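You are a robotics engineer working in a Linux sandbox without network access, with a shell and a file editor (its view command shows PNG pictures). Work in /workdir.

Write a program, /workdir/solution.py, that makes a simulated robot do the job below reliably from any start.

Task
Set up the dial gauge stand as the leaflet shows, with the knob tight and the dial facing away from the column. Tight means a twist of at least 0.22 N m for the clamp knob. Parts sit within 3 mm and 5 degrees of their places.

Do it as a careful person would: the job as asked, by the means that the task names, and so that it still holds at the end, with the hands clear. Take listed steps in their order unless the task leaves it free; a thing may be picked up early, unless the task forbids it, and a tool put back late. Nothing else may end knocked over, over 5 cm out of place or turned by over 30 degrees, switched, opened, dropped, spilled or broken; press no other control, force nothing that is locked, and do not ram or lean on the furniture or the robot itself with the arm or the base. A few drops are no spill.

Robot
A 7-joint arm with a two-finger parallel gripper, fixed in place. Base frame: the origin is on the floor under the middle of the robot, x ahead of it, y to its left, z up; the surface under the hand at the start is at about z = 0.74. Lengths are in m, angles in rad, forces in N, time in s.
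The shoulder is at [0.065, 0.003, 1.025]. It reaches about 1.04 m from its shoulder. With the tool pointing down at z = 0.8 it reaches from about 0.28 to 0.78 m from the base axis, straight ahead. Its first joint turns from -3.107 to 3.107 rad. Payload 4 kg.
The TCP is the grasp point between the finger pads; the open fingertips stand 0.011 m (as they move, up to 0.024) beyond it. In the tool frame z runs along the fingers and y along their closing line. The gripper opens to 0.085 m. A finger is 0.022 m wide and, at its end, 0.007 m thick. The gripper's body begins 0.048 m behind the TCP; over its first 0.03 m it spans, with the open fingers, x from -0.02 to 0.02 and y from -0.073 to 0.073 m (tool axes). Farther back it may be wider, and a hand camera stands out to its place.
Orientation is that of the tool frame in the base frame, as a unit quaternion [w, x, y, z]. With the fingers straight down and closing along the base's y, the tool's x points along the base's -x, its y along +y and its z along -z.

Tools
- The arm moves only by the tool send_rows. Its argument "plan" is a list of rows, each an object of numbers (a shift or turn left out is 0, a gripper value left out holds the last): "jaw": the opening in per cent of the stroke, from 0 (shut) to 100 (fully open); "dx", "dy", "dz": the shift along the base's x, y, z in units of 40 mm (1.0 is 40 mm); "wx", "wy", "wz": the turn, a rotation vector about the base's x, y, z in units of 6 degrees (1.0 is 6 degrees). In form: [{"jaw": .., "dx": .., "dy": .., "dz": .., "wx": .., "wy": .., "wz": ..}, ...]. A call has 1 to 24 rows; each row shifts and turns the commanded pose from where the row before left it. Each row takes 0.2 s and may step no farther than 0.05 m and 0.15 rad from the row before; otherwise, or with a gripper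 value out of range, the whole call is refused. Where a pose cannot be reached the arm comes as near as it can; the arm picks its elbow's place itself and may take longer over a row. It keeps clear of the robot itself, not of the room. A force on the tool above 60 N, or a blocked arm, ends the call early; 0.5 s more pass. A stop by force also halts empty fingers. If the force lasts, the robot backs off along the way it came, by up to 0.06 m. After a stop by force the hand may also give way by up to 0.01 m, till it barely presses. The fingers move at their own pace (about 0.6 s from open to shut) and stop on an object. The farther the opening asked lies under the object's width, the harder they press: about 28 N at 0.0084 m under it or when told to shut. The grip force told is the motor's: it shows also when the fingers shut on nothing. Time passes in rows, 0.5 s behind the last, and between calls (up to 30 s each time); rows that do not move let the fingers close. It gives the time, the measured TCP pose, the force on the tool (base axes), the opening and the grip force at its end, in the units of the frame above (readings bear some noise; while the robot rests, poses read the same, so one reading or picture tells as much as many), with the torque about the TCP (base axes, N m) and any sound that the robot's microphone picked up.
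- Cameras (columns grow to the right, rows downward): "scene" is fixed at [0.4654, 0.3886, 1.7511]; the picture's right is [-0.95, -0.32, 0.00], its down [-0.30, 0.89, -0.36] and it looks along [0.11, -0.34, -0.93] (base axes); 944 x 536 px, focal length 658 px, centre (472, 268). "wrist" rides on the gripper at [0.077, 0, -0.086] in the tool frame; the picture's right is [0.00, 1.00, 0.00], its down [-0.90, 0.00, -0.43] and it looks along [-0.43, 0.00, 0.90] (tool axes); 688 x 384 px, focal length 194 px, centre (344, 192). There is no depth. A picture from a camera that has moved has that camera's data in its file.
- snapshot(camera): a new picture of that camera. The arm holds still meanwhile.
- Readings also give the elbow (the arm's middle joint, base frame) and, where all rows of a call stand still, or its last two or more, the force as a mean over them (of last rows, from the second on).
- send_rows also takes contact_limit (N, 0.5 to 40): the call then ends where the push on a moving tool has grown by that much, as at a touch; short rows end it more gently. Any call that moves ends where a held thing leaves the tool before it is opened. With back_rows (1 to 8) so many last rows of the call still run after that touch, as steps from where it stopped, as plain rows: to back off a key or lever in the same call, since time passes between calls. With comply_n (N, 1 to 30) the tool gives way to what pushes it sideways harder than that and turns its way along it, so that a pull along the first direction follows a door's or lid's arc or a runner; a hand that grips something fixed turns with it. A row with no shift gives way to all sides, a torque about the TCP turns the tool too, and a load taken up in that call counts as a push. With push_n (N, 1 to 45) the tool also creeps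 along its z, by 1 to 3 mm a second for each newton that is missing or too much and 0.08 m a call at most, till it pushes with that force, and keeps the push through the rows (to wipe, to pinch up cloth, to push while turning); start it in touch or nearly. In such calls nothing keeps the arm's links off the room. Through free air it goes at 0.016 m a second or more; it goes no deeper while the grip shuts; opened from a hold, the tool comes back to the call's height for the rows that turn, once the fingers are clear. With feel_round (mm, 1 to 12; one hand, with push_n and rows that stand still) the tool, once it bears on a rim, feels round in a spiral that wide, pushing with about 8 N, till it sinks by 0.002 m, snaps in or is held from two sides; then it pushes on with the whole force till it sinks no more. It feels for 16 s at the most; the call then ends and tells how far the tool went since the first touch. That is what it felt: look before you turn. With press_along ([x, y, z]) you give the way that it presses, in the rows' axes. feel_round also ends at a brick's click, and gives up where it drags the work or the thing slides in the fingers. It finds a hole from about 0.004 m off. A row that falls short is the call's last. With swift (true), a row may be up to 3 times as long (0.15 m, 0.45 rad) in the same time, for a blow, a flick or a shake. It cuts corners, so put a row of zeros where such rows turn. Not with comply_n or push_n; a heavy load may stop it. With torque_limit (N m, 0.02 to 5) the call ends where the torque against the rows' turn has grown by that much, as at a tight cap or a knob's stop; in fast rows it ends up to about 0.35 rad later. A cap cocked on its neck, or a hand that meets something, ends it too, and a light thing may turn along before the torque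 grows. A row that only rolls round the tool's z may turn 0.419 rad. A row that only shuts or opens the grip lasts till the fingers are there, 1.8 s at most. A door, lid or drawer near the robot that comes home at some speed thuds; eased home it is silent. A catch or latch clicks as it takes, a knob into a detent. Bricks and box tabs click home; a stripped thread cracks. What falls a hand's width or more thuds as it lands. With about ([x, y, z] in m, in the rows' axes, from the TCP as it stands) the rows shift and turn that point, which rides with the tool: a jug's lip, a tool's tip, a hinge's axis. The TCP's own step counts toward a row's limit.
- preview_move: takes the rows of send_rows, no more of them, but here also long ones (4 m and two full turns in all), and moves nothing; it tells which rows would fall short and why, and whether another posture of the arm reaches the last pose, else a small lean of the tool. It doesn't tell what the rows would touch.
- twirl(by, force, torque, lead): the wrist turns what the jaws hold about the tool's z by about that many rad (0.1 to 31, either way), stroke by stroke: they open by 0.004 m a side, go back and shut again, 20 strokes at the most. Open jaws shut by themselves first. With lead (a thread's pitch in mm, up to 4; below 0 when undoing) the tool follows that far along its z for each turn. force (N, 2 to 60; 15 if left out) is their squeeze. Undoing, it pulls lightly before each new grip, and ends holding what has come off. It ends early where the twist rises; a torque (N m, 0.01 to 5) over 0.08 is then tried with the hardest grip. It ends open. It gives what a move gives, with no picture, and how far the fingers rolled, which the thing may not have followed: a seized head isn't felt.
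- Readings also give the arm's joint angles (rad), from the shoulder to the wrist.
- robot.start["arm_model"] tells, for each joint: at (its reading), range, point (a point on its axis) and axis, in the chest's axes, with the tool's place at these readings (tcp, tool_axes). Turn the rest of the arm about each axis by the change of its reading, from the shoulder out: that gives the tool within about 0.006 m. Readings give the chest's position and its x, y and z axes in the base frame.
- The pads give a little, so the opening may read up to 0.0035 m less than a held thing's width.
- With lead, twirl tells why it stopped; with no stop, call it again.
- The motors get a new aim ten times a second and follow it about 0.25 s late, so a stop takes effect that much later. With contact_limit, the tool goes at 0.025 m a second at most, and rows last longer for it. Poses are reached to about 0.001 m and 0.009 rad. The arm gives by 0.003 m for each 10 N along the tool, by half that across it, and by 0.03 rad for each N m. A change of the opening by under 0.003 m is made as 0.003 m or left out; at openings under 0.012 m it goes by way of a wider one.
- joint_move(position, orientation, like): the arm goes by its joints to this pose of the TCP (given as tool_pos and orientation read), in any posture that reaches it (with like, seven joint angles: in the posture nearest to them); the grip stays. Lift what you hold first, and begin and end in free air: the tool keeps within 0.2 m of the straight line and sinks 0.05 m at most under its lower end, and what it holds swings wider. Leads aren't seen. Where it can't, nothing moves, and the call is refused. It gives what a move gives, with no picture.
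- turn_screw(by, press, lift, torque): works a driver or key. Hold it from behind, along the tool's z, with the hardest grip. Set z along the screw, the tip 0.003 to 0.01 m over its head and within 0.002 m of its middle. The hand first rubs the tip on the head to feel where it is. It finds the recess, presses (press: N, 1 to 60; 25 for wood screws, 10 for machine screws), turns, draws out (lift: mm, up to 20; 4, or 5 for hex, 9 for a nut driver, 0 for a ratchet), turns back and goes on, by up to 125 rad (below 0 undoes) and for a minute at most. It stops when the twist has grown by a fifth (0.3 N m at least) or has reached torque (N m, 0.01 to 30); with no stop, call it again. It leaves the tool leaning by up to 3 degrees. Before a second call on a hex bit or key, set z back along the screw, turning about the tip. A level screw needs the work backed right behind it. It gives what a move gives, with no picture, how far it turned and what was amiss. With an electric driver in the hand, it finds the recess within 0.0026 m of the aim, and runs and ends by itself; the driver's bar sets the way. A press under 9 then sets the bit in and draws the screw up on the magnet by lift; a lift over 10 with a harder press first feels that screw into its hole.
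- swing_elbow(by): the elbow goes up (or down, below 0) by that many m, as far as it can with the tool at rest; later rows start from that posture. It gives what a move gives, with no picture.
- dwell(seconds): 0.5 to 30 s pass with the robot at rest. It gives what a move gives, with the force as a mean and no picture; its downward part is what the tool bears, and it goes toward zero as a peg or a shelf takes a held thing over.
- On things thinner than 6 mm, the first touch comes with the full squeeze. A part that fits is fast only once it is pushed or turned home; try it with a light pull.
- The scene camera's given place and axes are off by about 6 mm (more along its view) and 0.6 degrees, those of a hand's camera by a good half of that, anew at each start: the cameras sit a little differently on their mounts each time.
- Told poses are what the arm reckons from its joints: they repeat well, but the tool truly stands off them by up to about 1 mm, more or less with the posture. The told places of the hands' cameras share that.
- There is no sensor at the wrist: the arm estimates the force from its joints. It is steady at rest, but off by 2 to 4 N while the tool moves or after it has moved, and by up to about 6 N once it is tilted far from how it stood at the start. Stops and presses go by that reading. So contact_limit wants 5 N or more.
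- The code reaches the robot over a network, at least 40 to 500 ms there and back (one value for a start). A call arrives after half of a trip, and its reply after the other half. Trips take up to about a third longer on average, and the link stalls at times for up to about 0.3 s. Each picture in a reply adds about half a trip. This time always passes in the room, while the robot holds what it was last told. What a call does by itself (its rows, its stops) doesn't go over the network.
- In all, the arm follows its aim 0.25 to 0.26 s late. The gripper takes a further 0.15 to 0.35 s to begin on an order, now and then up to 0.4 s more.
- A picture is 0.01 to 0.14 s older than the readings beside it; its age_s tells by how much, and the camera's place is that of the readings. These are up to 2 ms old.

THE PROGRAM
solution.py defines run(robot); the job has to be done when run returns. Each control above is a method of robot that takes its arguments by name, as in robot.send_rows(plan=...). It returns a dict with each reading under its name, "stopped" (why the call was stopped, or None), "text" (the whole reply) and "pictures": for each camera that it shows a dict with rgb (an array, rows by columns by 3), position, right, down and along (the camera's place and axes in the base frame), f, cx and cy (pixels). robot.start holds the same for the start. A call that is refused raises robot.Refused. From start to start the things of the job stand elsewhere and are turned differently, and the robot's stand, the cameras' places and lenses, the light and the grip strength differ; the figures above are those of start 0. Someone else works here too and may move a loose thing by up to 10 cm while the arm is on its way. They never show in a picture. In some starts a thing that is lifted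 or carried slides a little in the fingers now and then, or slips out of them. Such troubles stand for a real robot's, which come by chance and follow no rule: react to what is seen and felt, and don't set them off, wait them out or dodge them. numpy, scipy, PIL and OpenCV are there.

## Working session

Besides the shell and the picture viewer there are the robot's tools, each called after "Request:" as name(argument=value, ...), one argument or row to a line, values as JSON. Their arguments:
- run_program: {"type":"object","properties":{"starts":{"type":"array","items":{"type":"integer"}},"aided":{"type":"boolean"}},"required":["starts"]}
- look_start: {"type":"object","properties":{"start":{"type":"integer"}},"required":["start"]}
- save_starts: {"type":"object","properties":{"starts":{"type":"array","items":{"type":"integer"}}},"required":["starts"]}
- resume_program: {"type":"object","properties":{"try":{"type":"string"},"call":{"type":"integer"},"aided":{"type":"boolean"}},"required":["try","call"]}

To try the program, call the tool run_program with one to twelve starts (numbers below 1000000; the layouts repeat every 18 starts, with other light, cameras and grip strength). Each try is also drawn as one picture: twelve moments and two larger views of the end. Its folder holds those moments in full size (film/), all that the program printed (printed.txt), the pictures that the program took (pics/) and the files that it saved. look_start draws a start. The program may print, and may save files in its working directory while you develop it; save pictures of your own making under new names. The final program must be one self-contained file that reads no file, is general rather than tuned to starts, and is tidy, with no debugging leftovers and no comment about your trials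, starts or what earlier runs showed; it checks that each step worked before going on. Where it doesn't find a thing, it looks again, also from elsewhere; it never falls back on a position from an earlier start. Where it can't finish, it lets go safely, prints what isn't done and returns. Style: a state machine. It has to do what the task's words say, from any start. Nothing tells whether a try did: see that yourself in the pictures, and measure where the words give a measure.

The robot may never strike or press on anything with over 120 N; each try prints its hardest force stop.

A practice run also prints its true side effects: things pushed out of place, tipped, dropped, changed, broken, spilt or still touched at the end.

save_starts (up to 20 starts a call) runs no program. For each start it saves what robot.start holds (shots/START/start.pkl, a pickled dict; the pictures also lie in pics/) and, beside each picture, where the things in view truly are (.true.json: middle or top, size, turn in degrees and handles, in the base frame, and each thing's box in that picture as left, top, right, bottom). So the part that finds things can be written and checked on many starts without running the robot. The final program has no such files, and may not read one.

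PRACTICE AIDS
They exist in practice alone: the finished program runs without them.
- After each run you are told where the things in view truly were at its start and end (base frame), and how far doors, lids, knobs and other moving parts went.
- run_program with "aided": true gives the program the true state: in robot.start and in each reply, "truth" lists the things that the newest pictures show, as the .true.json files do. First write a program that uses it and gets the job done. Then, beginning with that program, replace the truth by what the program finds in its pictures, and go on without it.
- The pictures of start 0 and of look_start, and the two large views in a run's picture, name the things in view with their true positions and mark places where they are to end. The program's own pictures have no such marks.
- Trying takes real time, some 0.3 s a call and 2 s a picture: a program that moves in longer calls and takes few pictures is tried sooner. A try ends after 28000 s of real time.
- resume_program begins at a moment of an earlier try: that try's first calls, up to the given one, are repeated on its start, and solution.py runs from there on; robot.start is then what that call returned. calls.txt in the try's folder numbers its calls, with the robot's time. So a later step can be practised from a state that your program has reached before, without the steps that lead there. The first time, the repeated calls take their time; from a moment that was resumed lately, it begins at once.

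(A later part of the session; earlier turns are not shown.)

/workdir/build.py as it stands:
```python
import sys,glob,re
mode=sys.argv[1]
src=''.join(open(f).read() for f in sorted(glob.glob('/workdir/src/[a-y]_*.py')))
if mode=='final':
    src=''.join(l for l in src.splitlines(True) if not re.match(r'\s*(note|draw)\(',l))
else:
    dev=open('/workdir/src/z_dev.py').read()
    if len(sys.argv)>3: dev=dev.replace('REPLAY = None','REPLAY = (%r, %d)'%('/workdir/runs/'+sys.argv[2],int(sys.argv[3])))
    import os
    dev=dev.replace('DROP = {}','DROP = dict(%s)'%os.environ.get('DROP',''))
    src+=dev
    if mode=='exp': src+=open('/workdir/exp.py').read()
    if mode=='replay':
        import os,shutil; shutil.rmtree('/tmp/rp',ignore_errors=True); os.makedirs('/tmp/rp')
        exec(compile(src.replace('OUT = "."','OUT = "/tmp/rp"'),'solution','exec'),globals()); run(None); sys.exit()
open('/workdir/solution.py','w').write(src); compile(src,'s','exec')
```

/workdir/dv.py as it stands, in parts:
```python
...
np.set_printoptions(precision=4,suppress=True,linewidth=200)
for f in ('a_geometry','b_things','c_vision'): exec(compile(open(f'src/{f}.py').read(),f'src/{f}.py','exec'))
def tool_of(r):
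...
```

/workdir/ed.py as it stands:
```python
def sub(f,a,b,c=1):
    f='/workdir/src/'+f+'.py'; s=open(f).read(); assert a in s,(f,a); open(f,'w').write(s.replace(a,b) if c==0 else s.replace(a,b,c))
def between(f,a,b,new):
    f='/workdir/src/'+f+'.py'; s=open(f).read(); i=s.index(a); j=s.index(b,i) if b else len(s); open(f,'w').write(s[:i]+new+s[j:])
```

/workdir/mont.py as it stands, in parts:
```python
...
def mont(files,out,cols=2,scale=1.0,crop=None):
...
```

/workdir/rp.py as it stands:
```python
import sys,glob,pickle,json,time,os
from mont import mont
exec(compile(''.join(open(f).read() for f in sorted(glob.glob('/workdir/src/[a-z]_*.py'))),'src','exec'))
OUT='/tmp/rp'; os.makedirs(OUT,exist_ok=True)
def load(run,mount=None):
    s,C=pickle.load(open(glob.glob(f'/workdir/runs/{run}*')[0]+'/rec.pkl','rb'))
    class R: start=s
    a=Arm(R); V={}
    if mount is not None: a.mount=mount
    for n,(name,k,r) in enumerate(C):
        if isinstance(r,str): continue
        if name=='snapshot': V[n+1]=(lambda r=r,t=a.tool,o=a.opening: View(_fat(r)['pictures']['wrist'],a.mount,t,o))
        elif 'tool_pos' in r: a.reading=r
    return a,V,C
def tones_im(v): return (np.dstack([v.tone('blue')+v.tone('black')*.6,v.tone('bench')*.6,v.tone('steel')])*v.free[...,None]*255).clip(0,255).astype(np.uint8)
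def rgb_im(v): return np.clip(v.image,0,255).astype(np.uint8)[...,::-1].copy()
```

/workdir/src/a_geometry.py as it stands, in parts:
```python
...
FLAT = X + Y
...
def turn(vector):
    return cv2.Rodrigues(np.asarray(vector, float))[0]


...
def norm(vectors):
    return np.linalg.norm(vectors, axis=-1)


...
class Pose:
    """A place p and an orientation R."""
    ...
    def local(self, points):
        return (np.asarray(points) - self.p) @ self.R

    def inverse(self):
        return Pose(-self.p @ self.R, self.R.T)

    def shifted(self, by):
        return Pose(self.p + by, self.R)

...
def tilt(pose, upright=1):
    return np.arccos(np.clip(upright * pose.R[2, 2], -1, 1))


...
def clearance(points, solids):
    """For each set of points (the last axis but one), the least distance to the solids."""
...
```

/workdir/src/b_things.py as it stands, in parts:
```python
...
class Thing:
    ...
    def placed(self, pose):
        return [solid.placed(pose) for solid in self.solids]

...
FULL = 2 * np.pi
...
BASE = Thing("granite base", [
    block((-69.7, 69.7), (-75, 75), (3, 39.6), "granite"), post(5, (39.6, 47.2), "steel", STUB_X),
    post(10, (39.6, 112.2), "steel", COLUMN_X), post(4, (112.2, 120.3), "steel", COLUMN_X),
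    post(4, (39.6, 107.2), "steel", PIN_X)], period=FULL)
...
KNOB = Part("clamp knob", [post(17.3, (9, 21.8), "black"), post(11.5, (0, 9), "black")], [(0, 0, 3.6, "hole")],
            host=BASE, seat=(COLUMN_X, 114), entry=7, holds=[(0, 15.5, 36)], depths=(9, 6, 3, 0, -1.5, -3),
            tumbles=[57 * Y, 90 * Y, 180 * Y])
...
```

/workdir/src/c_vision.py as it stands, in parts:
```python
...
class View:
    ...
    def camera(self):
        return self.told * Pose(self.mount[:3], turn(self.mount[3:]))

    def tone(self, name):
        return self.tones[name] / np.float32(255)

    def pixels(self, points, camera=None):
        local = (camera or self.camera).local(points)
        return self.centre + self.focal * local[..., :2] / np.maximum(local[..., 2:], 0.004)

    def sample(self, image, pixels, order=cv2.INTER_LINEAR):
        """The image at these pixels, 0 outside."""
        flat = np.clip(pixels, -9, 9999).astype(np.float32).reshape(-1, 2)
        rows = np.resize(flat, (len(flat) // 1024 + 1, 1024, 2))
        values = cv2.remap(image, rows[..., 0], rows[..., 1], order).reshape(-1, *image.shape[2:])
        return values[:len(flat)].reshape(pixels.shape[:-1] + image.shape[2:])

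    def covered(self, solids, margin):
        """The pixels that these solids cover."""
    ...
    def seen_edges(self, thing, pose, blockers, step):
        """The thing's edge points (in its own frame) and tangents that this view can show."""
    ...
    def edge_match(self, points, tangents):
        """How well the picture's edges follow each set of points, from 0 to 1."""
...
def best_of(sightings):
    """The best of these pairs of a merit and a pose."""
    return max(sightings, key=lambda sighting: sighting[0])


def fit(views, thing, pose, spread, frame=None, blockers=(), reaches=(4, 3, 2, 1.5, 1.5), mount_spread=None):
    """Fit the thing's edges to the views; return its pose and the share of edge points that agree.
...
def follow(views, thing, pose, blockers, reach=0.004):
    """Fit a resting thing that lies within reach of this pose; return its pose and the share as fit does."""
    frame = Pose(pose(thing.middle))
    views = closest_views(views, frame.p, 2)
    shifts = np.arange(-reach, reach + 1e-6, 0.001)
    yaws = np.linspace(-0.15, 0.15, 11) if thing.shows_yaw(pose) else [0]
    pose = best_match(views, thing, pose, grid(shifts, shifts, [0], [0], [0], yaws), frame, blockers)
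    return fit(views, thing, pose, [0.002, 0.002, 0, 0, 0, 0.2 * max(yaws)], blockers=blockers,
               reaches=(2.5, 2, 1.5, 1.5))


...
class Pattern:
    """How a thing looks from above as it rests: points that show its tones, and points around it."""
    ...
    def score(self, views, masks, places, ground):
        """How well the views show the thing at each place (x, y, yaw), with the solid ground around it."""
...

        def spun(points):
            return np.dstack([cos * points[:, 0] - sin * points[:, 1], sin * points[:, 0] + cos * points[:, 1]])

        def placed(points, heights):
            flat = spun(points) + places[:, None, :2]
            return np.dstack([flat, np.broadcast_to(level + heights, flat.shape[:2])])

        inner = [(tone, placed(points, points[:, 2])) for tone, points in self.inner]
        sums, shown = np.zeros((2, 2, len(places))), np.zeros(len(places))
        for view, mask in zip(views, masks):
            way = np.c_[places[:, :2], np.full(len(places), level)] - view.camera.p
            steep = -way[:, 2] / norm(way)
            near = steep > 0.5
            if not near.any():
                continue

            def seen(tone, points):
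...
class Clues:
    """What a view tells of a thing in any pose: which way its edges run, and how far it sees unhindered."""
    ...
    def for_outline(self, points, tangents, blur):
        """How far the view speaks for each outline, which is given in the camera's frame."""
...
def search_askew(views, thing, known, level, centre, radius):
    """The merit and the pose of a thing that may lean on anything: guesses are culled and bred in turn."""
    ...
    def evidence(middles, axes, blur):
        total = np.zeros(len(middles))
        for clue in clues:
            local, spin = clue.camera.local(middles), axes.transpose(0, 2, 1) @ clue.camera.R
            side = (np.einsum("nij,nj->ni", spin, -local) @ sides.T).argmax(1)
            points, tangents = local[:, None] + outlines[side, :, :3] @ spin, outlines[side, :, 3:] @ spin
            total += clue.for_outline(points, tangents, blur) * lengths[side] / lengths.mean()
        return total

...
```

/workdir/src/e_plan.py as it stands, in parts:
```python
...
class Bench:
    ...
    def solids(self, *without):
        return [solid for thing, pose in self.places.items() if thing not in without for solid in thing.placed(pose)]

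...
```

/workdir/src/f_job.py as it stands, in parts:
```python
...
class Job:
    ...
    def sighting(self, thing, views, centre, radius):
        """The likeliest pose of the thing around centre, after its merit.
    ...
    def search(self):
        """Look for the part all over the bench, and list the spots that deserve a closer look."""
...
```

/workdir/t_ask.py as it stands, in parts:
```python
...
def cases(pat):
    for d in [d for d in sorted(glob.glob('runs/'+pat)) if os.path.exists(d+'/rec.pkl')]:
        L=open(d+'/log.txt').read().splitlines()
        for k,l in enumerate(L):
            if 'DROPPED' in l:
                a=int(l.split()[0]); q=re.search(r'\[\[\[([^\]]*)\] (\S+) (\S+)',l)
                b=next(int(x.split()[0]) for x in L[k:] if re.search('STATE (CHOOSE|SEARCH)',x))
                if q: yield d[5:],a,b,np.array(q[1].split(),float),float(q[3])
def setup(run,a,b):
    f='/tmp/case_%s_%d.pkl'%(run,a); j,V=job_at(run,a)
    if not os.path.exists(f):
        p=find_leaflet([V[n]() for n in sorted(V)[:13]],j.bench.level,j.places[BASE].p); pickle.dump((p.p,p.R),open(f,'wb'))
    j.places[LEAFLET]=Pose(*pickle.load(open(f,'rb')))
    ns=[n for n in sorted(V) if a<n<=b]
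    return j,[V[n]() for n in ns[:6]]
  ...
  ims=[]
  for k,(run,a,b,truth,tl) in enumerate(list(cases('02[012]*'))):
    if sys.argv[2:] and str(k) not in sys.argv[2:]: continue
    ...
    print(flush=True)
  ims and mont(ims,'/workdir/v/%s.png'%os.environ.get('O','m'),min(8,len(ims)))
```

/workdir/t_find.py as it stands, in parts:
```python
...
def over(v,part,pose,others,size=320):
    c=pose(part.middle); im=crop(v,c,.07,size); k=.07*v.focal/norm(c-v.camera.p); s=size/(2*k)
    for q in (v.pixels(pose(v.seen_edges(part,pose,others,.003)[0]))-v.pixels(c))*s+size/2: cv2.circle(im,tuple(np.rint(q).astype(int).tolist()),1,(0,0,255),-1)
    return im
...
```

```bash
cd /workdir && cat > /tmp/t.py <<'EOF'
import sys; sys.path.insert(0,'/workdir')
from t_ask import *
j,views=setup('022_start46',177,195); known=j.bench.solids()
top,*others=BASE.placed(j.places[BASE])
best=[]
for yaw in np.arange(0,FULL,np.pi/12):
    pose=Pose([0,0,top.top],turn(yaw*Z))*KNOB.restings[2]; pose=pose.shifted((np.array([.711,-.072,0])-pose(KNOB.middle))*FLAT)
    p,sh=follow(views,KNOB,pose,known,.006); best.append((sh,p))
sh,p=best_of(best); print(sh,p.p,p.R[:,2],[round(b[0],2) for b in best])
P=Pattern(KNOB,KNOB.restings[2]); flat=p*KNOB.restings[2].inverse(); place=np.array([[*flat.p[:2],np.arctan2(flat.R[1,0],flat.R[0,0])]])
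kn=others+j.bench.solids(BASE)
for v in views:
    m=(v.free&~v.covered(kn,1)).astype(np.float32)
    pts=flat(np.vstack([q for t,q in P.inner]))
    c=Clues(v,known,'paper'); pt,tg=v.seen_edges(KNOB,p,known,.002)
    print('score',P.score([v],[m],place,top),'inside',v.sample(v.tone('black'),v.pixels(pts)).mean(),'share',fit([v],KNOB,p,[.0005,.0005,0,0,0,0],blockers=known,reaches=(1.5,))[1],
      'ev',c.for_outline(v.camera.local(p(pt))[None],(tg@p.R.T@v.camera.R)[None],1),'match',v.edge_match(p(pt),tg@p.R.T))
mont([over(v,KNOB,p,known,260) for v in views],'v/m.png',6)
EOF
python /tmp/t.py
```

```text
0.6610879 [ 0.71 -0.06  0.8 ] [-0.14 -0.99  0.  ] [np.float32(0.48), np.float32(0.45), np.float32(0.47), np.float32(0.44), np.float32(0.38), np.float32(0.55), np.float32(0.56), np.float32(0.42), np.float32(0.43), np.float32(0.43), np.float32(0.48), np.float32(0.44), np.float32(0.42), np.float32(0.42), np.float32(0.41), np.float32(0.43), np.float32(0.44), np.float32(0.66), np.float32(0.66), np.float32(0.48), np.float32(0.44), np.float32(0.38), np.float32(0.47), np.float32(0.47)]
score [0.37] inside 0.61331075 share 0.7969925 ev [0.39] match 0.47186008
score [0.08] inside 0.09199449 share 0.78571427 ev [0.16] match 0.30692223
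score [0.18] inside 0.47533646 share 0.84955597 ev [0.05] match 0.3656643
score [0.17] inside 0.2906557 share 0.74683315 ev [-0.16] match 0.21776342
score [0.38] inside 0.5535479 share 0.6617906 ev [0.04] match 0.3200013
score [0.62] inside 0.8069775 share 0.6698113 ev [0.3] match 0.36868408
```

View /workdir/v/m.png

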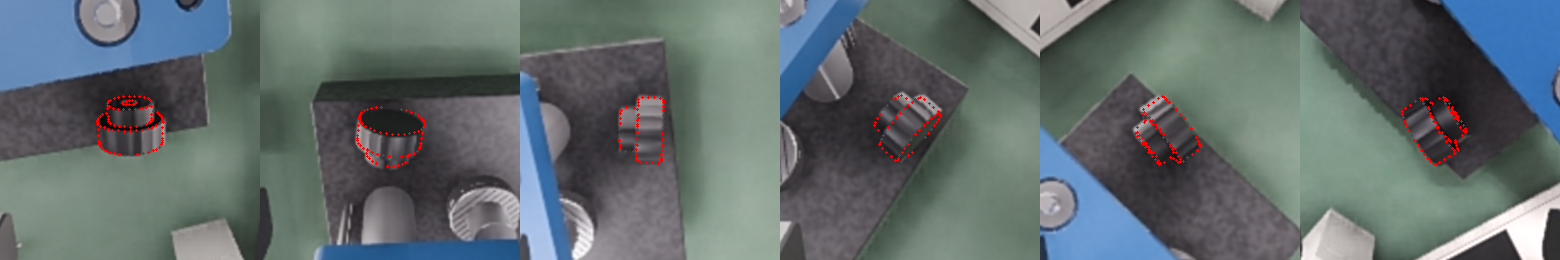

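```bash
cd /workdir && cat > t_knob.py <<'EOF'
from t_ask import *
def patched(self,views,masks,places,ground,_s=Pattern.score):
    old=self.inner
    if ground.tone=='granite' and MODE: self.inner=[('paper',p) for t,p in old]
    r=_s(self,views,masks,places,ground); self.inner=old; return r
Pattern.score=patched
for k,(run,a,b,truth,tl) in enumerate(cases('02[012]*')):
    if 'knob' not in [l for l in open(f'runs/{run}/log.txt') if l.startswith('%d DROPPED'%a)][0]: continue
    if k%2!=int(sys.argv[1]): continue
    j,views=setup(run,a,b); top,*others=BASE.placed(j.places[BASE]); out='%s z%.0f t%.0f '%(run,(truth[2]-j.bench.level)*1000,tl)
    for n in (2,4,6):
        if n>len(views): break
        out+='| %d: '%n
        for MODE in (0,1):
            m,p=best_of([Pattern(KNOB,r).search(views[:n],others+j.bench.solids(BASE),top) for r in KNOB.restings])
            out+='%.2f %s  '%(m,'-' if p is None else 'T' if norm(p(KNOB.middle)-truth)<.008 else 'f')
    print(out,flush=True)
EOF
(OMP_NUM_THREADS=1 python t_knob.py 0 > /tmp/o0.txt 2>&1 &  OMP_NUM_THREADS=1 python t_knob.py 1 > /tmp/o1.txt 2>&1; wait); cat /tmp/o0.txt /tmp/o1.txt | sort
```

```text
020_start23 z51 t180 | 2: 0.89 T  0.94 T  | 4: 0.63 T  0.70 T  
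020_start29 z52 t0 | 2: 0.67 T  0.69 T  
020_start31 z18 t90 | 2: 0.34 f  0.34 f  
020_start35 z12 t0 | 2: 0.26 f  0.34 f  | 4: 0.38 f  0.38 f  
021_start36 z51 t0 | 2: 0.66 T  0.68 T  
021_start37 z12 t180 | 2: 0.43 f  0.43 f  
021_start42 z125 t2 | 2: 0.47 f  0.46 f  | 4: 0.46 f  0.46 f  | 6: 0.49 f  0.49 f  
021_start44 z18 t90 | 2: 0.00 -  0.21 f  | 4: 0.16 f  0.35 f  | 6: 0.10 f  0.32 f  
021_start45 z11 t0 | 2: 0.31 f  0.39 f  
021_start46 z52 t0 | 2: 0.50 T  0.54 T  | 4: 0.60 T  0.63 T  
021_start47 z51 t180 | 2: 0.76 T  0.77 T  
022_start40 z12 t0 | 2: 0.30 f  0.42 f  
022_start42 z-704 t90 | 2: 0.39 f  0.41 f  | 4: 0.22 f  0.27 f  | 6: 0.20 f  0.20 f  
022_start46 z58 t90 | 2: 0.37 f  0.62 T  | 4: 0.28 T  0.57 T  | 6: 0.26 T  0.57 T  
022_start50 z11 t0 | 2: 0.15 f  0.20 f  
022_start53 z11 t180 | 2: 0.54 f  0.50 f  | 4: 0.54 f  0.50 f  
```

```bash
cd /workdir && cat > /tmp/e9.py <<'EOF'
import sys; sys.path.insert(0,'/workdir')
from ed import *
sub('c_vision','''        inner = [(tone, placed(points, points[:, 2])) for tone, points in self.inner]
''','''        telling = {"black": "paper"} if ground.tone == "granite" else {}        # there, only gloss shows on black
        inner = [(telling.get(tone, tone), placed(points, points[:, 2])) for tone, points in self.inner]
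''')
sub('c_vision','''        total = np.zeros(len(middles))
''','''        total = -1.0 * (np.minimum(clearance(middles[:, None], known), middles[:, 2] - level) < 0.003)
''')
EOF
python /tmp/e9.py; cat > t_ins.py <<'EOF'
from t_ask import *
import resource
for k,(run,a,b,truth,tl) in enumerate(cases('02[012]*')):
    if k%2!=int(sys.argv[1]): continue
    j,views=setup(run,a,b); out='%d %s %s tilt %.0f z %.0f:'%(k,run,j.part.name[-6:],tl,(truth[2]-j.bench.level)*1000)
    def d(m,p): return '%.2f'%m+(' %2.0fmm %3.0fd'%(norm(p(j.part.middle)-truth)*1000,np.degrees(tilt(p))) if p else '')
    for n in (2,4,6):
        if len(views)<n: break
        m,p=j.sighting(j.part,views[:n],truth+[.02,.03,0],.17)
        out+=' | %d flat '%n+d(m,p)
        if n>2 and m<.7:
            out+=' ask '+d(*search_askew(views[:n],j.part,j.bench.solids(),j.bench.level,truth+[.02,.03,0],.15))
        if m>.75: break
    print(out,flush=True)
print('0 0 mem',resource.getrusage(0).ru_maxrss/1e3)
EOF
(OMP_NUM_THREADS=1 python t_ins.py 0 > /tmp/o0.txt 2>&1 &  OMP_NUM_THREADS=1 python t_ins.py 1 > /tmp/o1.txt 2>&1; wait); cat /tmp/o0.txt /tmp/o1.txt | grep "^[0-9]* 0\|Error\|File" | sort -n | grep -v "flat \(0.[89]\|1.0\)[0-9]* *[0-9]mm *[0-9]*d$"
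```

```text
0 0 mem 310.648
0 0 mem 315.92
7 020_start28 racket tilt 35 z 108: | 2 flat 0.22  8mm   0d
8 020_start29 p knob tilt 0 z 52: | 2 flat 0.69  3mm   0d
9 020_start30 sleeve tilt 0 z 67: | 2 flat 0.77  2mm   0d
10 020_start30 racket tilt 0 z 12: | 2 flat 0.75  2mm   0d
11 020_start31 p knob tilt 90 z 18: | 2 flat 0.08 406mm   0d
13 020_start32 racket tilt 0 z 52: | 2 flat 0.52  1mm   0d
14 020_start32  gauge tilt 77 z 54: | 2 flat 0.59 27mm 180d
15 020_start33 d bush tilt 78 z 11: | 2 flat 0.78 10mm  79d
19 020_start35  gauge tilt 90 z 11: | 2 flat 0.66 21mm   0d | 4 flat 0.73 21mm   0d
21 021_start36 p knob tilt 0 z 51: | 2 flat 0.68  4mm   0d
22 021_start36  gauge tilt 90 z 10: | 2 flat 0.76 23mm   0d
24 021_start37 d bush tilt 25 z 16: | 2 flat 0.67  9mm   0d
25 021_start37  gauge tilt 90 z 11: | 2 flat 0.71 22mm   0d | 4 flat 0.72 23mm   0d
26 021_start38 racket tilt 90 z 18: | 2 flat 0.42  1mm  90d | 4 flat 0.64  0mm  90d ask 0.97  1mm  92d
28 021_start39  gauge tilt 90 z 10: | 2 flat 0.72 23mm 180d | 4 flat 0.67 22mm 180d ask 0.85 22mm   1d | 6 flat 0.67 22mm 180d ask 1.42 22mm   1d
29 021_start40  gauge tilt 90 z 11: | 2 flat 0.60 21mm 180d | 4 flat 0.59 22mm   0d ask 0.81 21mm   3d
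32 021_start41 d bush tilt 0 z 14: | 2 flat 0.83 10mm   0d
33 021_start41  gauge tilt 108 z 36: | 2 flat 0.22 42mm 180d | 4 flat 0.25 180mm 180d ask 0.41 22mm 119d | 6 flat 0.18 36mm 180d ask 0.85 22mm  61d
34 021_start42 p knob tilt 2 z 125: | 2 flat 0.46 119mm   0d | 4 flat 0.46 81mm   0d ask 0.62  5mm   1d | 6 flat 0.49 79mm  90d ask 1.16  5mm   2d
36 021_start43 racket tilt 90 z 18: | 2 flat 0.69  3mm  90d | 4 flat 0.75  1mm  90d
38 021_start44 p knob tilt 90 z 18: | 2 flat 0.47  4mm  57d | 4 flat 0.41  2mm  90d ask -0.00 145mm 124d | 6 flat 0.62  5mm  90d ask -0.00 148mm  72d
41 021_start45 d bush tilt 180 z 14: | 2 flat 0.92 10mm 180d
42 021_start45  gauge tilt 90 z 10: | 2 flat 0.68 22mm   0d
45 021_start46 p knob tilt 0 z 52: | 2 flat 0.54  3mm   0d | 4 flat 0.63  3mm   0d ask 0.04  4mm  12d
46 021_start47 p knob tilt 180 z 51: | 2 flat 0.77  5mm 180d
47 021_start47  gauge tilt 90 z 10: | 2 flat 0.83 21mm   0d
49 022_start38 d bush tilt 9 z 33: | 2 flat 0.40 33mm   0d | 4 flat 0.39 33mm   0d ask 0.71 11mm   2d
53 022_start40 d bush tilt 84 z 11: | 2 flat 0.46 11mm  79d | 4 flat 0.43 11mm 180d ask 0.16  9mm  89d | 6 flat 0.49 11mm 180d ask 0.17  9mm  89d
55 022_start41 sleeve tilt 90 z 57: | 2 flat 0.77  1mm  90d
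57 022_start41  gauge tilt 90 z 11: | 2 flat 0.68 22mm 180d
58 022_start42 p knob tilt 90 z -704: | 2 flat 0.22 1244mm   0d | 4 flat 0.22 1241mm   0d ask 0.00 | 6 flat 0.22 1241mm   0d ask 0.00
63 022_start46 p knob tilt 90 z 58: | 2 flat 0.62  5mm  90d | 4 flat 0.57  5mm  90d ask -0.00 66mm  60d | 6 flat 0.57  2mm  90d ask -0.00 68mm 118d
64 022_start48  anvil tilt 180 z 8: | 2 flat 0.75  1mm   0d
69 022_start49  gauge tilt 90 z 11: | 2 flat 0.69 20mm   0d | 4 flat 0.65 20mm   0d ask 0.69 21mm   2d | 6 flat 0.63 20mm   0d ask 0.73 21mm   3d
73 022_start50 d bush tilt 0 z 14: | 2 flat 0.99 10mm   0d
74 022_start50  gauge tilt 90 z 10: | 2 flat 0.83 22mm   0d
76 022_start52 d bush tilt 4 z 34: | 2 flat 0.34 14mm   0d
77 022_start52  gauge tilt 90 z 11: | 2 flat 0.66 22mm 180d | 4 flat 0.68 22mm 180d ask 0.83 22mm   6d
```

```bash
cd /workdir && sed -i 's/    views = closest_views(views, frame.p, 2)/    views = closest_views(views, frame.p, 4)/' src/c_vision.py && cp /tmp/o0.txt /tmp/p0.txt && cp /tmp/o1.txt /tmp/p1.txt && sed -i 's/    j,views=setup(run,a,b); out=/    j,views=setup(run,a,b)\n    if len(views)<4: continue\n    out=/; s/if n>2 and m<.7:/if 0:/' t_ins.py && (OMP_NUM_THREADS=1 python t_ins.py 0 > /tmp/o0.txt 2>&1 &  OMP_NUM_THREADS=1 python t_ins.py 1 > /tmp/o1.txt 2>&1; wait); cat /tmp/o0.txt /tmp/o1.txt | grep "^[0-9]* 0\|Error\|File" | sort -n
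```

```text
0 0 mem 255.916
0 0 mem 258.448
5 020_start23 p knob tilt 180 z 51: | 2 flat 0.94  5mm 180d
17 020_start35 racket tilt 180 z 12: | 2 flat 0.93  1mm   0d
18 020_start35 p knob tilt 0 z 12: | 2 flat 0.91  4mm   0d
19 020_start35  gauge tilt 90 z 11: | 2 flat 0.66 21mm   0d | 4 flat 0.74 21mm   0d
25 021_start37  gauge tilt 90 z 11: | 2 flat 0.71 22mm   0d | 4 flat 0.72 23mm   0d
26 021_start38 racket tilt 90 z 18: | 2 flat 0.42  1mm  90d | 4 flat 0.65  1mm  90d
28 021_start39  gauge tilt 90 z 10: | 2 flat 0.72 23mm 180d | 4 flat 0.66 23mm 180d | 6 flat 0.67 23mm 180d
29 021_start40  gauge tilt 90 z 11: | 2 flat 0.60 21mm 180d | 4 flat 0.59 21mm   0d
33 021_start41  gauge tilt 108 z 36: | 2 flat 0.22 42mm 180d | 4 flat 0.24 174mm 180d | 6 flat 0.18 171mm 180d
34 021_start42 p knob tilt 2 z 125: | 2 flat 0.46 119mm   0d | 4 flat 0.49 80mm  90d | 6 flat 0.51 82mm   0d
36 021_start43 racket tilt 90 z 18: | 2 flat 0.69  3mm  90d | 4 flat 0.74  1mm  90d
37 021_start44 linder tilt 0 z 10: | 2 flat 1.00  2mm   0d
38 021_start44 p knob tilt 90 z 18: | 2 flat 0.47  4mm  57d | 4 flat 0.40  8mm  90d | 6 flat 0.64  5mm  90d
45 021_start46 p knob tilt 0 z 52: | 2 flat 0.54  3mm   0d | 4 flat 0.63  3mm   0d
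47 021_start47  gauge tilt 90 z 10: | 2 flat 0.83 21mm   0d
48 022_start38 racket tilt 0 z 11: | 2 flat 0.75  0mm   0d | 4 flat 0.83  0mm   0d
49 022_start38 d bush tilt 9 z 33: | 2 flat 0.40 33mm   0d | 4 flat 0.27 33mm   0d
53 022_start40 d bush tilt 84 z 11: | 2 flat 0.46 11mm  79d | 4 flat 0.48 11mm  79d | 6 flat 0.51 11mm  79d
58 022_start42 p knob tilt 90 z -704: | 2 flat 0.22 1244mm   0d | 4 flat 0.22 1241mm   0d | 6 flat 0.22 1241mm   0d
63 022_start46 p knob tilt 90 z 58: | 2 flat 0.62  5mm  90d | 4 flat 0.54  5mm  90d | 6 flat 0.55  5mm  90d
69 022_start49  gauge tilt 90 z 11: | 2 flat 0.69 20mm   0d | 4 flat 0.66 20mm   0d | 6 flat 0.64 20mm   0d
74 022_start50  gauge tilt 90 z 10: | 2 flat 0.83 22mm   0d
77 022_start52  gauge tilt 90 z 11: | 2 flat 0.66 22mm 180d | 4 flat 0.67 22mm 180d
78 022_start53 p knob tilt 180 z 11: | 2 flat 0.95  5mm 180d
```

```bash
cd /workdir && python build.py dev && (nohup bash -c 'for i in $(seq 400); do free -m | awk "/Mem/{print \$3}"; sleep 5; done' > /tmp/mem.log 2>&1 &)
```

```text
(no output)
```

Request:
run_program(
  starts=[54,55,56,57,58,59,60,61,62,63,64,65],
)

```text
start 54: the program ran to its end; ended at 741 s after 223 calls; force stops 0; side effects: none; picture: runs/023_start54/film.png
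truly, at the start (base frame, m): grooved anvil middle [0.456, 0.227, 0.747], turned -89.0 degrees; setting cylinder middle [0.659, 0.384, 0.75], turned 163.0 degrees; height sleeve middle [0.599, -0.047, 0.766], turned -42.0 degrees; gauge bracket middle [0.666, 0.253, 0.751], turned 171.0 degrees; flanged bush middle [0.663, -0.118, 0.796], turned -59.0 degrees; dial gauge middle [0.793, -0.063, 0.75], turned 180.0 degrees; clamp knob middle [0.503, -0.031, 0.751], turned 143.0 degrees
truly, at the end (base frame, m): grooved anvil middle [0.653, 0.09, 0.787], turned -119.0 degrees; setting cylinder middle [0.686, 0.094, 0.793], turned 92.0 degrees; height sleeve middle [0.713, 0.091, 0.806], turned -42.0 degrees; gauge bracket middle [0.694, 0.09, 0.843], turned -90.0 degrees; flanged bush middle [0.653, 0.091, 0.848], turned -45.0 degrees; dial gauge middle [0.653, 0.091, 0.873], turned -90.0 degrees; clamp knob middle [0.713, 0.09, 0.865], turned 29.0 degrees; granite stand base middle [0.685, 0.09, 0.8], turned -90.0 degrees; gauge rest middle [0.679, -0.144, 0.767], turned -59.0 degrees; gauge stand leaflet middle [0.962, 0.106, 0.873], turned -91.0 degrees
The stand is set up.

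start 55: the program ran to its end; ended at 629 s after 193 calls; force stops 0; side effects: none; picture: runs/023_start55/film.png
truly, at the start (base frame, m): grooved anvil middle [0.588, -0.075, 0.747], turned -8.0 degrees; setting cylinder middle [0.533, 0.081, 0.75], turned -95.0 degrees; height sleeve middle [0.628, 0.214, 0.766], turned 84.0 degrees; gauge bracket middle [0.691, 0.269, 0.751], turned 12.0 degrees; flanged bush middle [0.741, -0.157, 0.796], turned -86.0 degrees; dial gauge middle [0.622, -0.164, 0.75], turned -72.0 degrees; clamp knob middle [0.67, -0.098, 0.751], turned -89.0 degrees; granite stand base middle [0.685, 0.04, 0.8], turned -90.0 degrees; gauge rest middle [0.743, -0.187, 0.767], turned -86.0 degrees
truly, at the end (base frame, m): grooved anvil middle [0.653, 0.04, 0.787], turned 8.0 degrees; setting cylinder middle [0.654, 0.04, 0.804], turned -110.0 degrees; height sleeve middle [0.713, 0.04, 0.806], turned 56.0 degrees; gauge bracket middle [0.694, 0.041, 0.843], turned -91.0 degrees; flanged bush middle [0.653, 0.041, 0.848], turned -74.0 degrees; dial gauge middle [0.653, 0.041, 0.873], turned -91.0 degrees; clamp knob middle [0.713, 0.04, 0.865], turned 154.0 degrees; granite stand base middle [0.685, 0.04, 0.8], turned -90.0 degrees; gauge stand leaflet middle [0.919, 0.154, 0.873], turned -79.0 degrees; gauge rest middle [0.743, -0.187, 0.767], turned -86.0 degrees
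The stand is set up.

start 56: the program ran to its end; ended at 531 s after 173 calls; force stops 0; side effects: none; picture: runs/023_start56/film.png
truly, at the start (base frame, m): grooved anvil middle [0.678, 0.183, 0.747], turned -27.0 degrees; setting cylinder middle [0.79, 0.156, 0.75], turned 85.0 degrees; height sleeve middle [0.55, -0.008, 0.766], turned -138.0 degrees; gauge bracket middle [0.532, 0.168, 0.751], turned -125.0 degrees; flanged bush middle [0.708, -0.13, 0.796], turned -89.0 degrees; dial gauge middle [0.772, -0.295, 0.75], turned 35.0 degrees; clamp knob middle [0.523, -0.161, 0.751], turned 146.0 degrees; gauge rest middle [0.708, -0.16, 0.767], turned -89.0 degrees; granite stand base middle [0.685, -0.01, 0.8], turned -90.0 degrees
truly, at the end (base frame, m): grooved anvil middle [0.653, -0.01, 0.787], turned -41.0 degrees; setting cylinder middle [0.653, -0.009, 0.804], turned 70.0 degrees; height sleeve middle [0.713, -0.01, 0.806], turned -138.0 degrees; gauge bracket middle [0.694, -0.01, 0.843], turned -90.0 degrees; flanged bush middle [0.653, -0.009, 0.848], turned -75.0 degrees; dial gauge middle [0.653, -0.009, 0.873], turned -90.0 degrees; clamp knob middle [0.713, -0.01, 0.865], turned 40.0 degrees; granite stand base middle [0.685, -0.01, 0.8], turned -90.0 degrees; gauge rest middle [0.708, -0.16, 0.767], turned -89.0 degrees; gauge stand leaflet middle [0.968, 0.019, 0.873], turned -91.0 degrees
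The stand is set up.

start 57: the program ran to its end; ended at 620 s after 213 calls; force stops 0; side effects: none; picture: runs/023_start57/film.png
truly, at the start (base frame, m): grooved anvil middle [0.54, 0.304, 0.747], turned -58.0 degrees; setting cylinder middle [0.675, 0.283, 0.75], turned -139.0 degrees; height sleeve middle [0.635, 0.022, 0.766], turned 23.0 degrees; gauge bracket middle [0.655, 0.427, 0.751], turned 143.0 degrees; flanged bush middle [0.72, -0.079, 0.796], turned -88.0 degrees; dial gauge middle [0.508, -0.099, 0.75], turned -100.0 degrees; clamp knob middle [0.793, -0.021, 0.751], turned -125.0 degrees; granite stand base middle [0.685, 0.14, 0.8], turned -90.0 degrees
truly, at the end (base frame, m): grooved anvil middle [0.653, 0.141, 0.787], turned -88.0 degrees; setting cylinder middle [0.653, 0.141, 0.804], turned -169.0 degrees; height sleeve middle [0.713, 0.14, 0.806], turned 23.0 degrees; gauge bracket middle [0.694, 0.141, 0.843], turned -90.0 degrees; flanged bush middle [0.653, 0.141, 0.848], turned -88.0 degrees; dial gauge middle [0.653, 0.14, 0.873], turned -90.0 degrees; clamp knob middle [0.713, 0.14, 0.865], turned 61.0 degrees; granite stand base middle [0.685, 0.14, 0.8], turned -90.0 degrees; gauge stand leaflet middle [0.941, 0.182, 0.873], turned -88.0 degrees; gauge rest middle [0.721, -0.109, 0.767], turned -88.0 degrees
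The stand is set up.

start 58: the program ran to its end; ended at 633 s after 216 calls; force stops 0; side effects: none; picture: runs/023_start58/film.png
truly, at the start (base frame, m): grooved anvil middle [0.608, 0.263, 0.747], turned -126.0 degrees; setting cylinder middle [0.57, 0.2, 0.75], turned -65.0 degrees; height sleeve middle [0.556, -0.098, 0.766], turned -24.0 degrees; gauge bracket middle [0.744, 0.257, 0.751], turned -41.0 degrees; flanged bush middle [0.755, -0.109, 0.796], turned -79.0 degrees; dial gauge middle [0.581, 0.03, 0.75], turned -15.0 degrees; clamp knob middle [0.8, 0.093, 0.751], turned -147.0 degrees; granite stand base middle [0.685, 0.04, 0.8], turned -90.0 degrees
truly, at the end (base frame, m): grooved anvil middle [0.653, 0.04, 0.787], turned -156.0 degrees; setting cylinder middle [0.654, 0.04, 0.804], turned -80.0 degrees; height sleeve middle [0.713, 0.04, 0.806], turned -10.0 degrees; gauge bracket middle [0.694, 0.04, 0.843], turned -90.0 degrees; flanged bush middle [0.653, 0.04, 0.848], turned -64.0 degrees; dial gauge middle [0.653, 0.04, 0.873], turned -90.0 degrees; clamp knob middle [0.713, 0.04, 0.865], turned 158.0 degrees; granite stand base middle [0.685, 0.04, 0.8], turned -90.0 degrees; gauge rest middle [0.761, -0.138, 0.767], turned -79.0 degrees; gauge stand leaflet middle [0.946, 0.029, 0.873], turned -90.0 degrees
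The stand is set up.

start 59: the program ran to its end; ended at 520 s after 174 calls; force stops 0; side effects: none; picture: runs/023_start59/film.png
truly, at the start (base frame, m): grooved anvil middle [0.701, 0.345, 0.747], turned 94.0 degrees; setting cylinder middle [0.709, 0.285, 0.75], turned 118.0 degrees; height sleeve middle [0.514, 0.098, 0.766], turned -48.0 degrees; gauge bracket middle [0.616, 0.324, 0.751], turned -22.0 degrees; flanged bush middle [0.741, -0.133, 0.796], turned -64.0 degrees; dial gauge middle [0.635, -0.209, 0.75], turned -61.0 degrees; clamp knob middle [0.551, -0.07, 0.751], turned 118.0 degrees
truly, at the end (base frame, m): grooved anvil middle [0.653, 0.09, 0.787], turned 64.0 degrees; setting cylinder middle [0.655, 0.09, 0.804], turned 89.0 degrees; height sleeve middle [0.713, 0.09, 0.806], turned -63.0 degrees; gauge bracket middle [0.694, 0.09, 0.843], turned -89.0 degrees; flanged bush middle [0.653, 0.09, 0.848], turned -47.0 degrees; dial gauge middle [0.653, 0.09, 0.873], turned -89.0 degrees; clamp knob middle [0.713, 0.09, 0.865], turned 16.0 degrees; granite stand base middle [0.685, 0.09, 0.8], turned -90.0 degrees; gauge stand leaflet middle [0.942, 0.047, 0.873], turned -89.0 degrees; gauge rest middle [0.754, -0.16, 0.767], turned -64.0 degrees
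The stand is set up.

start 60: the program ran to its end; ended at 666 s after 229 calls; force stops 0; side effects: none; picture: runs/023_start60/film.png
truly, at the start (base frame, m): grooved anvil middle [0.537, 0.144, 0.747], turned 96.0 degrees; setting cylinder middle [0.744, 0.304, 0.75], turned -155.0 degrees; height sleeve middle [0.508, 0.063, 0.766], turned 90.0 degrees; gauge bracket middle [0.723, 0.502, 0.751], turned -39.0 degrees; flanged bush middle [0.695, -0.108, 0.796], turned -117.0 degrees; dial gauge middle [0.782, 0.007, 0.75], turned -38.0 degrees; clamp knob middle [0.557, 0.253, 0.751], turned -47.0 degrees
truly, at the end (base frame, m): grooved anvil middle [0.653, 0.14, 0.787], turned 81.0 degrees; setting cylinder middle [0.654, 0.141, 0.804], turned 147.0 degrees; height sleeve middle [0.713, 0.14, 0.806], turned 75.0 degrees; gauge bracket middle [0.694, 0.14, 0.843], turned -90.0 degrees; flanged bush middle [0.653, 0.14, 0.848], turned -104.0 degrees; dial gauge middle [0.653, 0.141, 0.873], turned -90.0 degrees; clamp knob middle [0.713, 0.14, 0.865], turned 168.0 degrees; granite stand base middle [0.685, 0.14, 0.8], turned -90.0 degrees; gauge stand leaflet middle [0.945, 0.151, 0.873], turned -90.0 degrees; gauge rest middle [0.682, -0.135, 0.767], turned -117.0 degrees
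The stand is set up.

start 61: the program ran to its end; ended at 678 s after 228 calls; force stops 0; side effects: none; picture: runs/023_start61/film.png
truly, at the start (base frame, m): grooved anvil middle [0.635, 0.307, 0.747], turned 44.0 degrees; setting cylinder middle [0.515, 0.44, 0.75], turned 16.0 degrees; height sleeve middle [0.711, 0.306, 0.766], turned 33.0 degrees; gauge bracket middle [0.759, 0.502, 0.751], turned 136.0 degrees; flanged bush middle [0.762, -0.038, 0.796], turned -85.0 degrees; dial gauge middle [0.611, -0.054, 0.75], turned -119.0 degrees; clamp knob middle [0.716, -0.156, 0.751], turned -165.0 degrees; gauge rest middle [0.765, -0.068, 0.767], turned -85.0 degrees
truly, at the end (base frame, m): grooved anvil middle [0.653, 0.14, 0.787], turned 13.0 degrees; setting cylinder middle [0.655, 0.14, 0.804], turned -29.0 degrees; height sleeve middle [0.713, 0.14, 0.806], turned 16.0 degrees; gauge bracket middle [0.694, 0.14, 0.843], turned -90.0 degrees; flanged bush middle [0.653, 0.141, 0.848], turned -75.0 degrees; dial gauge middle [0.653, 0.141, 0.873], turned -90.0 degrees; clamp knob middle [0.713, 0.14, 0.865], turned 89.0 degrees; granite stand base middle [0.685, 0.14, 0.8], turned -90.0 degrees; gauge rest middle [0.765, -0.068, 0.767], turned -85.0 degrees; gauge stand leaflet middle [0.936, 0.134, 0.873], turned -98.0 degrees
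The stand is set up.

start 62: the program ran to its end; ended at 505 s after 172 calls; force stops 0; side effects: none; picture: runs/023_start62/film.png
truly, at the start (base frame, m): grooved anvil middle [0.692, 0.215, 0.747], turned 15.0 degrees; setting cylinder middle [0.818, 0.066, 0.75], turned -164.0 degrees; height sleeve middle [0.545, 0.125, 0.766], turned 113.0 degrees; gauge bracket middle [0.444, 0.266, 0.751], turned -73.0 degrees; flanged bush middle [0.626, -0.156, 0.796], turned -105.0 degrees; dial gauge middle [0.746, -0.146, 0.75], turned 10.0 degrees; clamp knob middle [0.554, -0.075, 0.751], turned 91.0 degrees
truly, at the end (base frame, m): grooved anvil middle [0.653, 0.04, 0.787], turned 0.0 degrees; setting cylinder middle [0.653, 0.041, 0.804], turned -149.0 degrees; height sleeve middle [0.713, 0.04, 0.806], turned 98.0 degrees; gauge bracket middle [0.694, 0.04, 0.843], turned -90.0 degrees; flanged bush middle [0.653, 0.04, 0.848], turned -91.0 degrees; dial gauge middle [0.653, 0.04, 0.873], turned -90.0 degrees; clamp knob middle [0.713, 0.04, 0.865], turned -4.0 degrees; granite stand base middle [0.685, 0.04, 0.8], turned -90.0 degrees; gauge rest middle [0.618, -0.185, 0.767], turned -105.0 degrees; gauge stand leaflet middle [0.961, 0.054, 0.873], turned -89.0 degrees
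The stand is set up.

start 63: the program ran to its end; ended at 543 s after 173 calls; force stops 0; side effects: none; picture: runs/023_start63/film.png
truly, at the start (base frame, m): grooved anvil middle [0.652, 0.226, 0.747], turned 113.0 degrees; setting cylinder middle [0.609, 0.299, 0.75], turned -87.0 degrees; height sleeve middle [0.529, 0.298, 0.766], turned -89.0 degrees; gauge bracket middle [0.496, 0.129, 0.751], turned 97.0 degrees; flanged bush middle [0.789, -0.142, 0.796], turned -120.0 degrees; dial gauge middle [0.562, -0.234, 0.75], turned -42.0 degrees; clamp knob middle [0.467, 0.0, 0.751], turned -143.0 degrees; gauge rest middle [0.775, -0.168, 0.767], turned -120.0 degrees
truly, at the end (base frame, m): grooved anvil middle [0.653, 0.04, 0.787], turned 99.0 degrees; setting cylinder middle [0.654, 0.041, 0.804], turned -117.0 degrees; height sleeve middle [0.713, 0.04, 0.806], turned -119.0 degrees; gauge bracket middle [0.694, 0.04, 0.843], turned -90.0 degrees; flanged bush middle [0.653, 0.041, 0.848], turned -105.0 degrees; dial gauge middle [0.653, 0.041, 0.873], turned -90.0 degrees; clamp knob middle [0.713, 0.04, 0.865], turned 95.0 degrees; granite stand base middle [0.685, 0.04, 0.8], turned -90.0 degrees; gauge rest middle [0.775, -0.168, 0.767], turned -120.0 degrees; gauge stand leaflet middle [0.95, -0.089, 0.873], turned -89.0 degrees
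The stand is set up.

start 64: the program ran to its end; ended at 604 s after 224 calls; force stops 0; side effects: none; picture: runs/023_start64/film.png
truly, at the start (base frame, m): grooved anvil middle [0.524, -0.059, 0.747], turned -137.0 degrees; setting cylinder middle [0.806, 0.226, 0.75], turned 53.0 degrees; height sleeve middle [0.531, 0.068, 0.766], turned 44.0 degrees; gauge bracket middle [0.644, 0.272, 0.751], turned -41.0 degrees; flanged bush middle [0.749, -0.204, 0.796], turned -83.0 degrees; dial gauge middle [0.556, -0.202, 0.75], turned 124.0 degrees; clamp knob middle [0.657, -0.265, 0.751], turned -86.0 degrees
truly, at the end (base frame, m): grooved anvil middle [0.653, -0.01, 0.787], turned -137.0 degrees; setting cylinder middle [0.654, -0.009, 0.804], turned 120.0 degrees; height sleeve middle [0.713, -0.01, 0.806], turned 30.0 degrees; gauge bracket middle [0.694, -0.01, 0.843], turned -90.0 degrees; flanged bush middle [0.653, -0.009, 0.848], turned -71.0 degrees; dial gauge middle [0.653, -0.009, 0.873], turned -93.0 degrees; clamp knob middle [0.713, -0.01, 0.865], turned -177.0 degrees; granite stand base middle [0.685, -0.01, 0.8], turned -90.0 degrees; gauge stand leaflet middle [0.923, -0.04, 0.873], turned -98.0 degrees; gauge rest middle [0.753, -0.234, 0.767], turned -83.0 degrees
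The stand is set up.

start 65: the program ran to its end; ended at 619 s after 198 calls; force stops 0; side effects: none; picture: runs/023_start65/film.png
truly, at the start (base frame, m): grooved anvil middle [0.505, -0.031, 0.747], turned 54.0 degrees; setting cylinder middle [0.492, 0.227, 0.75], turned -21.0 degrees; height sleeve middle [0.564, 0.206, 0.766], turned 45.0 degrees; gauge bracket middle [0.833, 0.285, 0.751], turned 151.0 degrees; flanged bush middle [0.607, -0.183, 0.796], turned -89.0 degrees; dial gauge middle [0.742, -0.101, 0.75], turned 117.0 degrees; clamp knob middle [0.413, -0.074, 0.751], turned 0.0 degrees; granite stand base middle [0.685, 0.04, 0.8], turned -90.0 degrees; gauge rest middle [0.607, -0.213, 0.767], turned -89.0 degrees
truly, at the end (base frame, m): grooved anvil middle [0.653, 0.04, 0.787], turned 54.0 degrees; setting cylinder middle [0.653, 0.04, 0.804], turned -51.0 degrees; height sleeve middle [0.713, 0.041, 0.806], turned 30.0 degrees; gauge bracket middle [0.694, 0.04, 0.843], turned -90.0 degrees; flanged bush middle [0.653, 0.041, 0.848], turned -75.0 degrees; dial gauge middle [0.653, 0.041, 0.873], turned -90.0 degrees; clamp knob middle [0.713, 0.04, 0.865], turned -110.0 degrees; granite stand base middle [0.685, 0.04, 0.8], turned -90.0 degrees; gauge rest middle [0.607, -0.213, 0.767], turned -89.0 degrees; gauge stand leaflet middle [0.929, -0.075, 0.873], turned -91.0 degrees
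The stand is set up.
```

```bash
cd /workdir; ls; ls runs | tail -20; wc -l src/*; cat lg.sh; tail -30 /tmp/mem.log
```

```text
build.py
col1.py
crop.py
dv.py
ed.py
exp.py
geo1.py
geo2.py
geo3.py
geo4.py
geo5.py
lg.sh
lib0.py
mont.py
ov.py
pics
rp.py
runs
shots
solution.py
src
src_v1
src_v2
src_v3
src_v4
start0
t_aim.py
t_ask.py
t_cyl.py
t_det.py
t_dial.py
t_find.py
t_fing.py
t_gran.py
t_hand.py
t_hand2.py
t_ins.py
t_kin.py
t_knob.py
t_plan.py
t_rec.py
t_slide.py
t_slip.py
t_sw.py
tr.py
tt.py
v
vis0.py
vis1.py
x1.npy
022_start43
022_start46
022_start48
022_start49
022_start50
022_start51
022_start52
022_start53
023_start54
023_start55
023_start56
023_start57
023_start58
023_start59
023_start60
023_start61
023_start62
023_start63
023_start64
023_start65
  195 src/a_geometry.py
  136 src/b_things.py
  448 src/c_vision.py
  108 src/d_arm.py
  231 src/e_plan.py
  533 src/f_job.py
   96 src/z_dev.py
 1747 total
#!/bin/bash
# lg.sh RUN [from to]: the notes of a run, without moves
d=$(ls -d /workdir/runs/$1* | head -1)
if [ -n "$2" ]; then awk -v a=$2 -v b=$3 '$1>=a && $1<=b' $d/log.txt | sed "s/; the commanded.*//; s/the force on the tool changed by as much as was asked/CONTACT/; s/'contact_limit'/cl/" | cut -c1-${4:-170}
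else grep -v "^[0-9]*   \. \|STATE" $d/log.txt | sed 's/P\[\([^|]*\)|[^]]*\][^]]*\]\]/P[\1]/g' | cut -c1-150; fi
735
734
570
574
574
574
565
565
574
560
560
561
557
552
552
368
364
363
364
364
372
361
421
596
494
425
394
376
375
375
```

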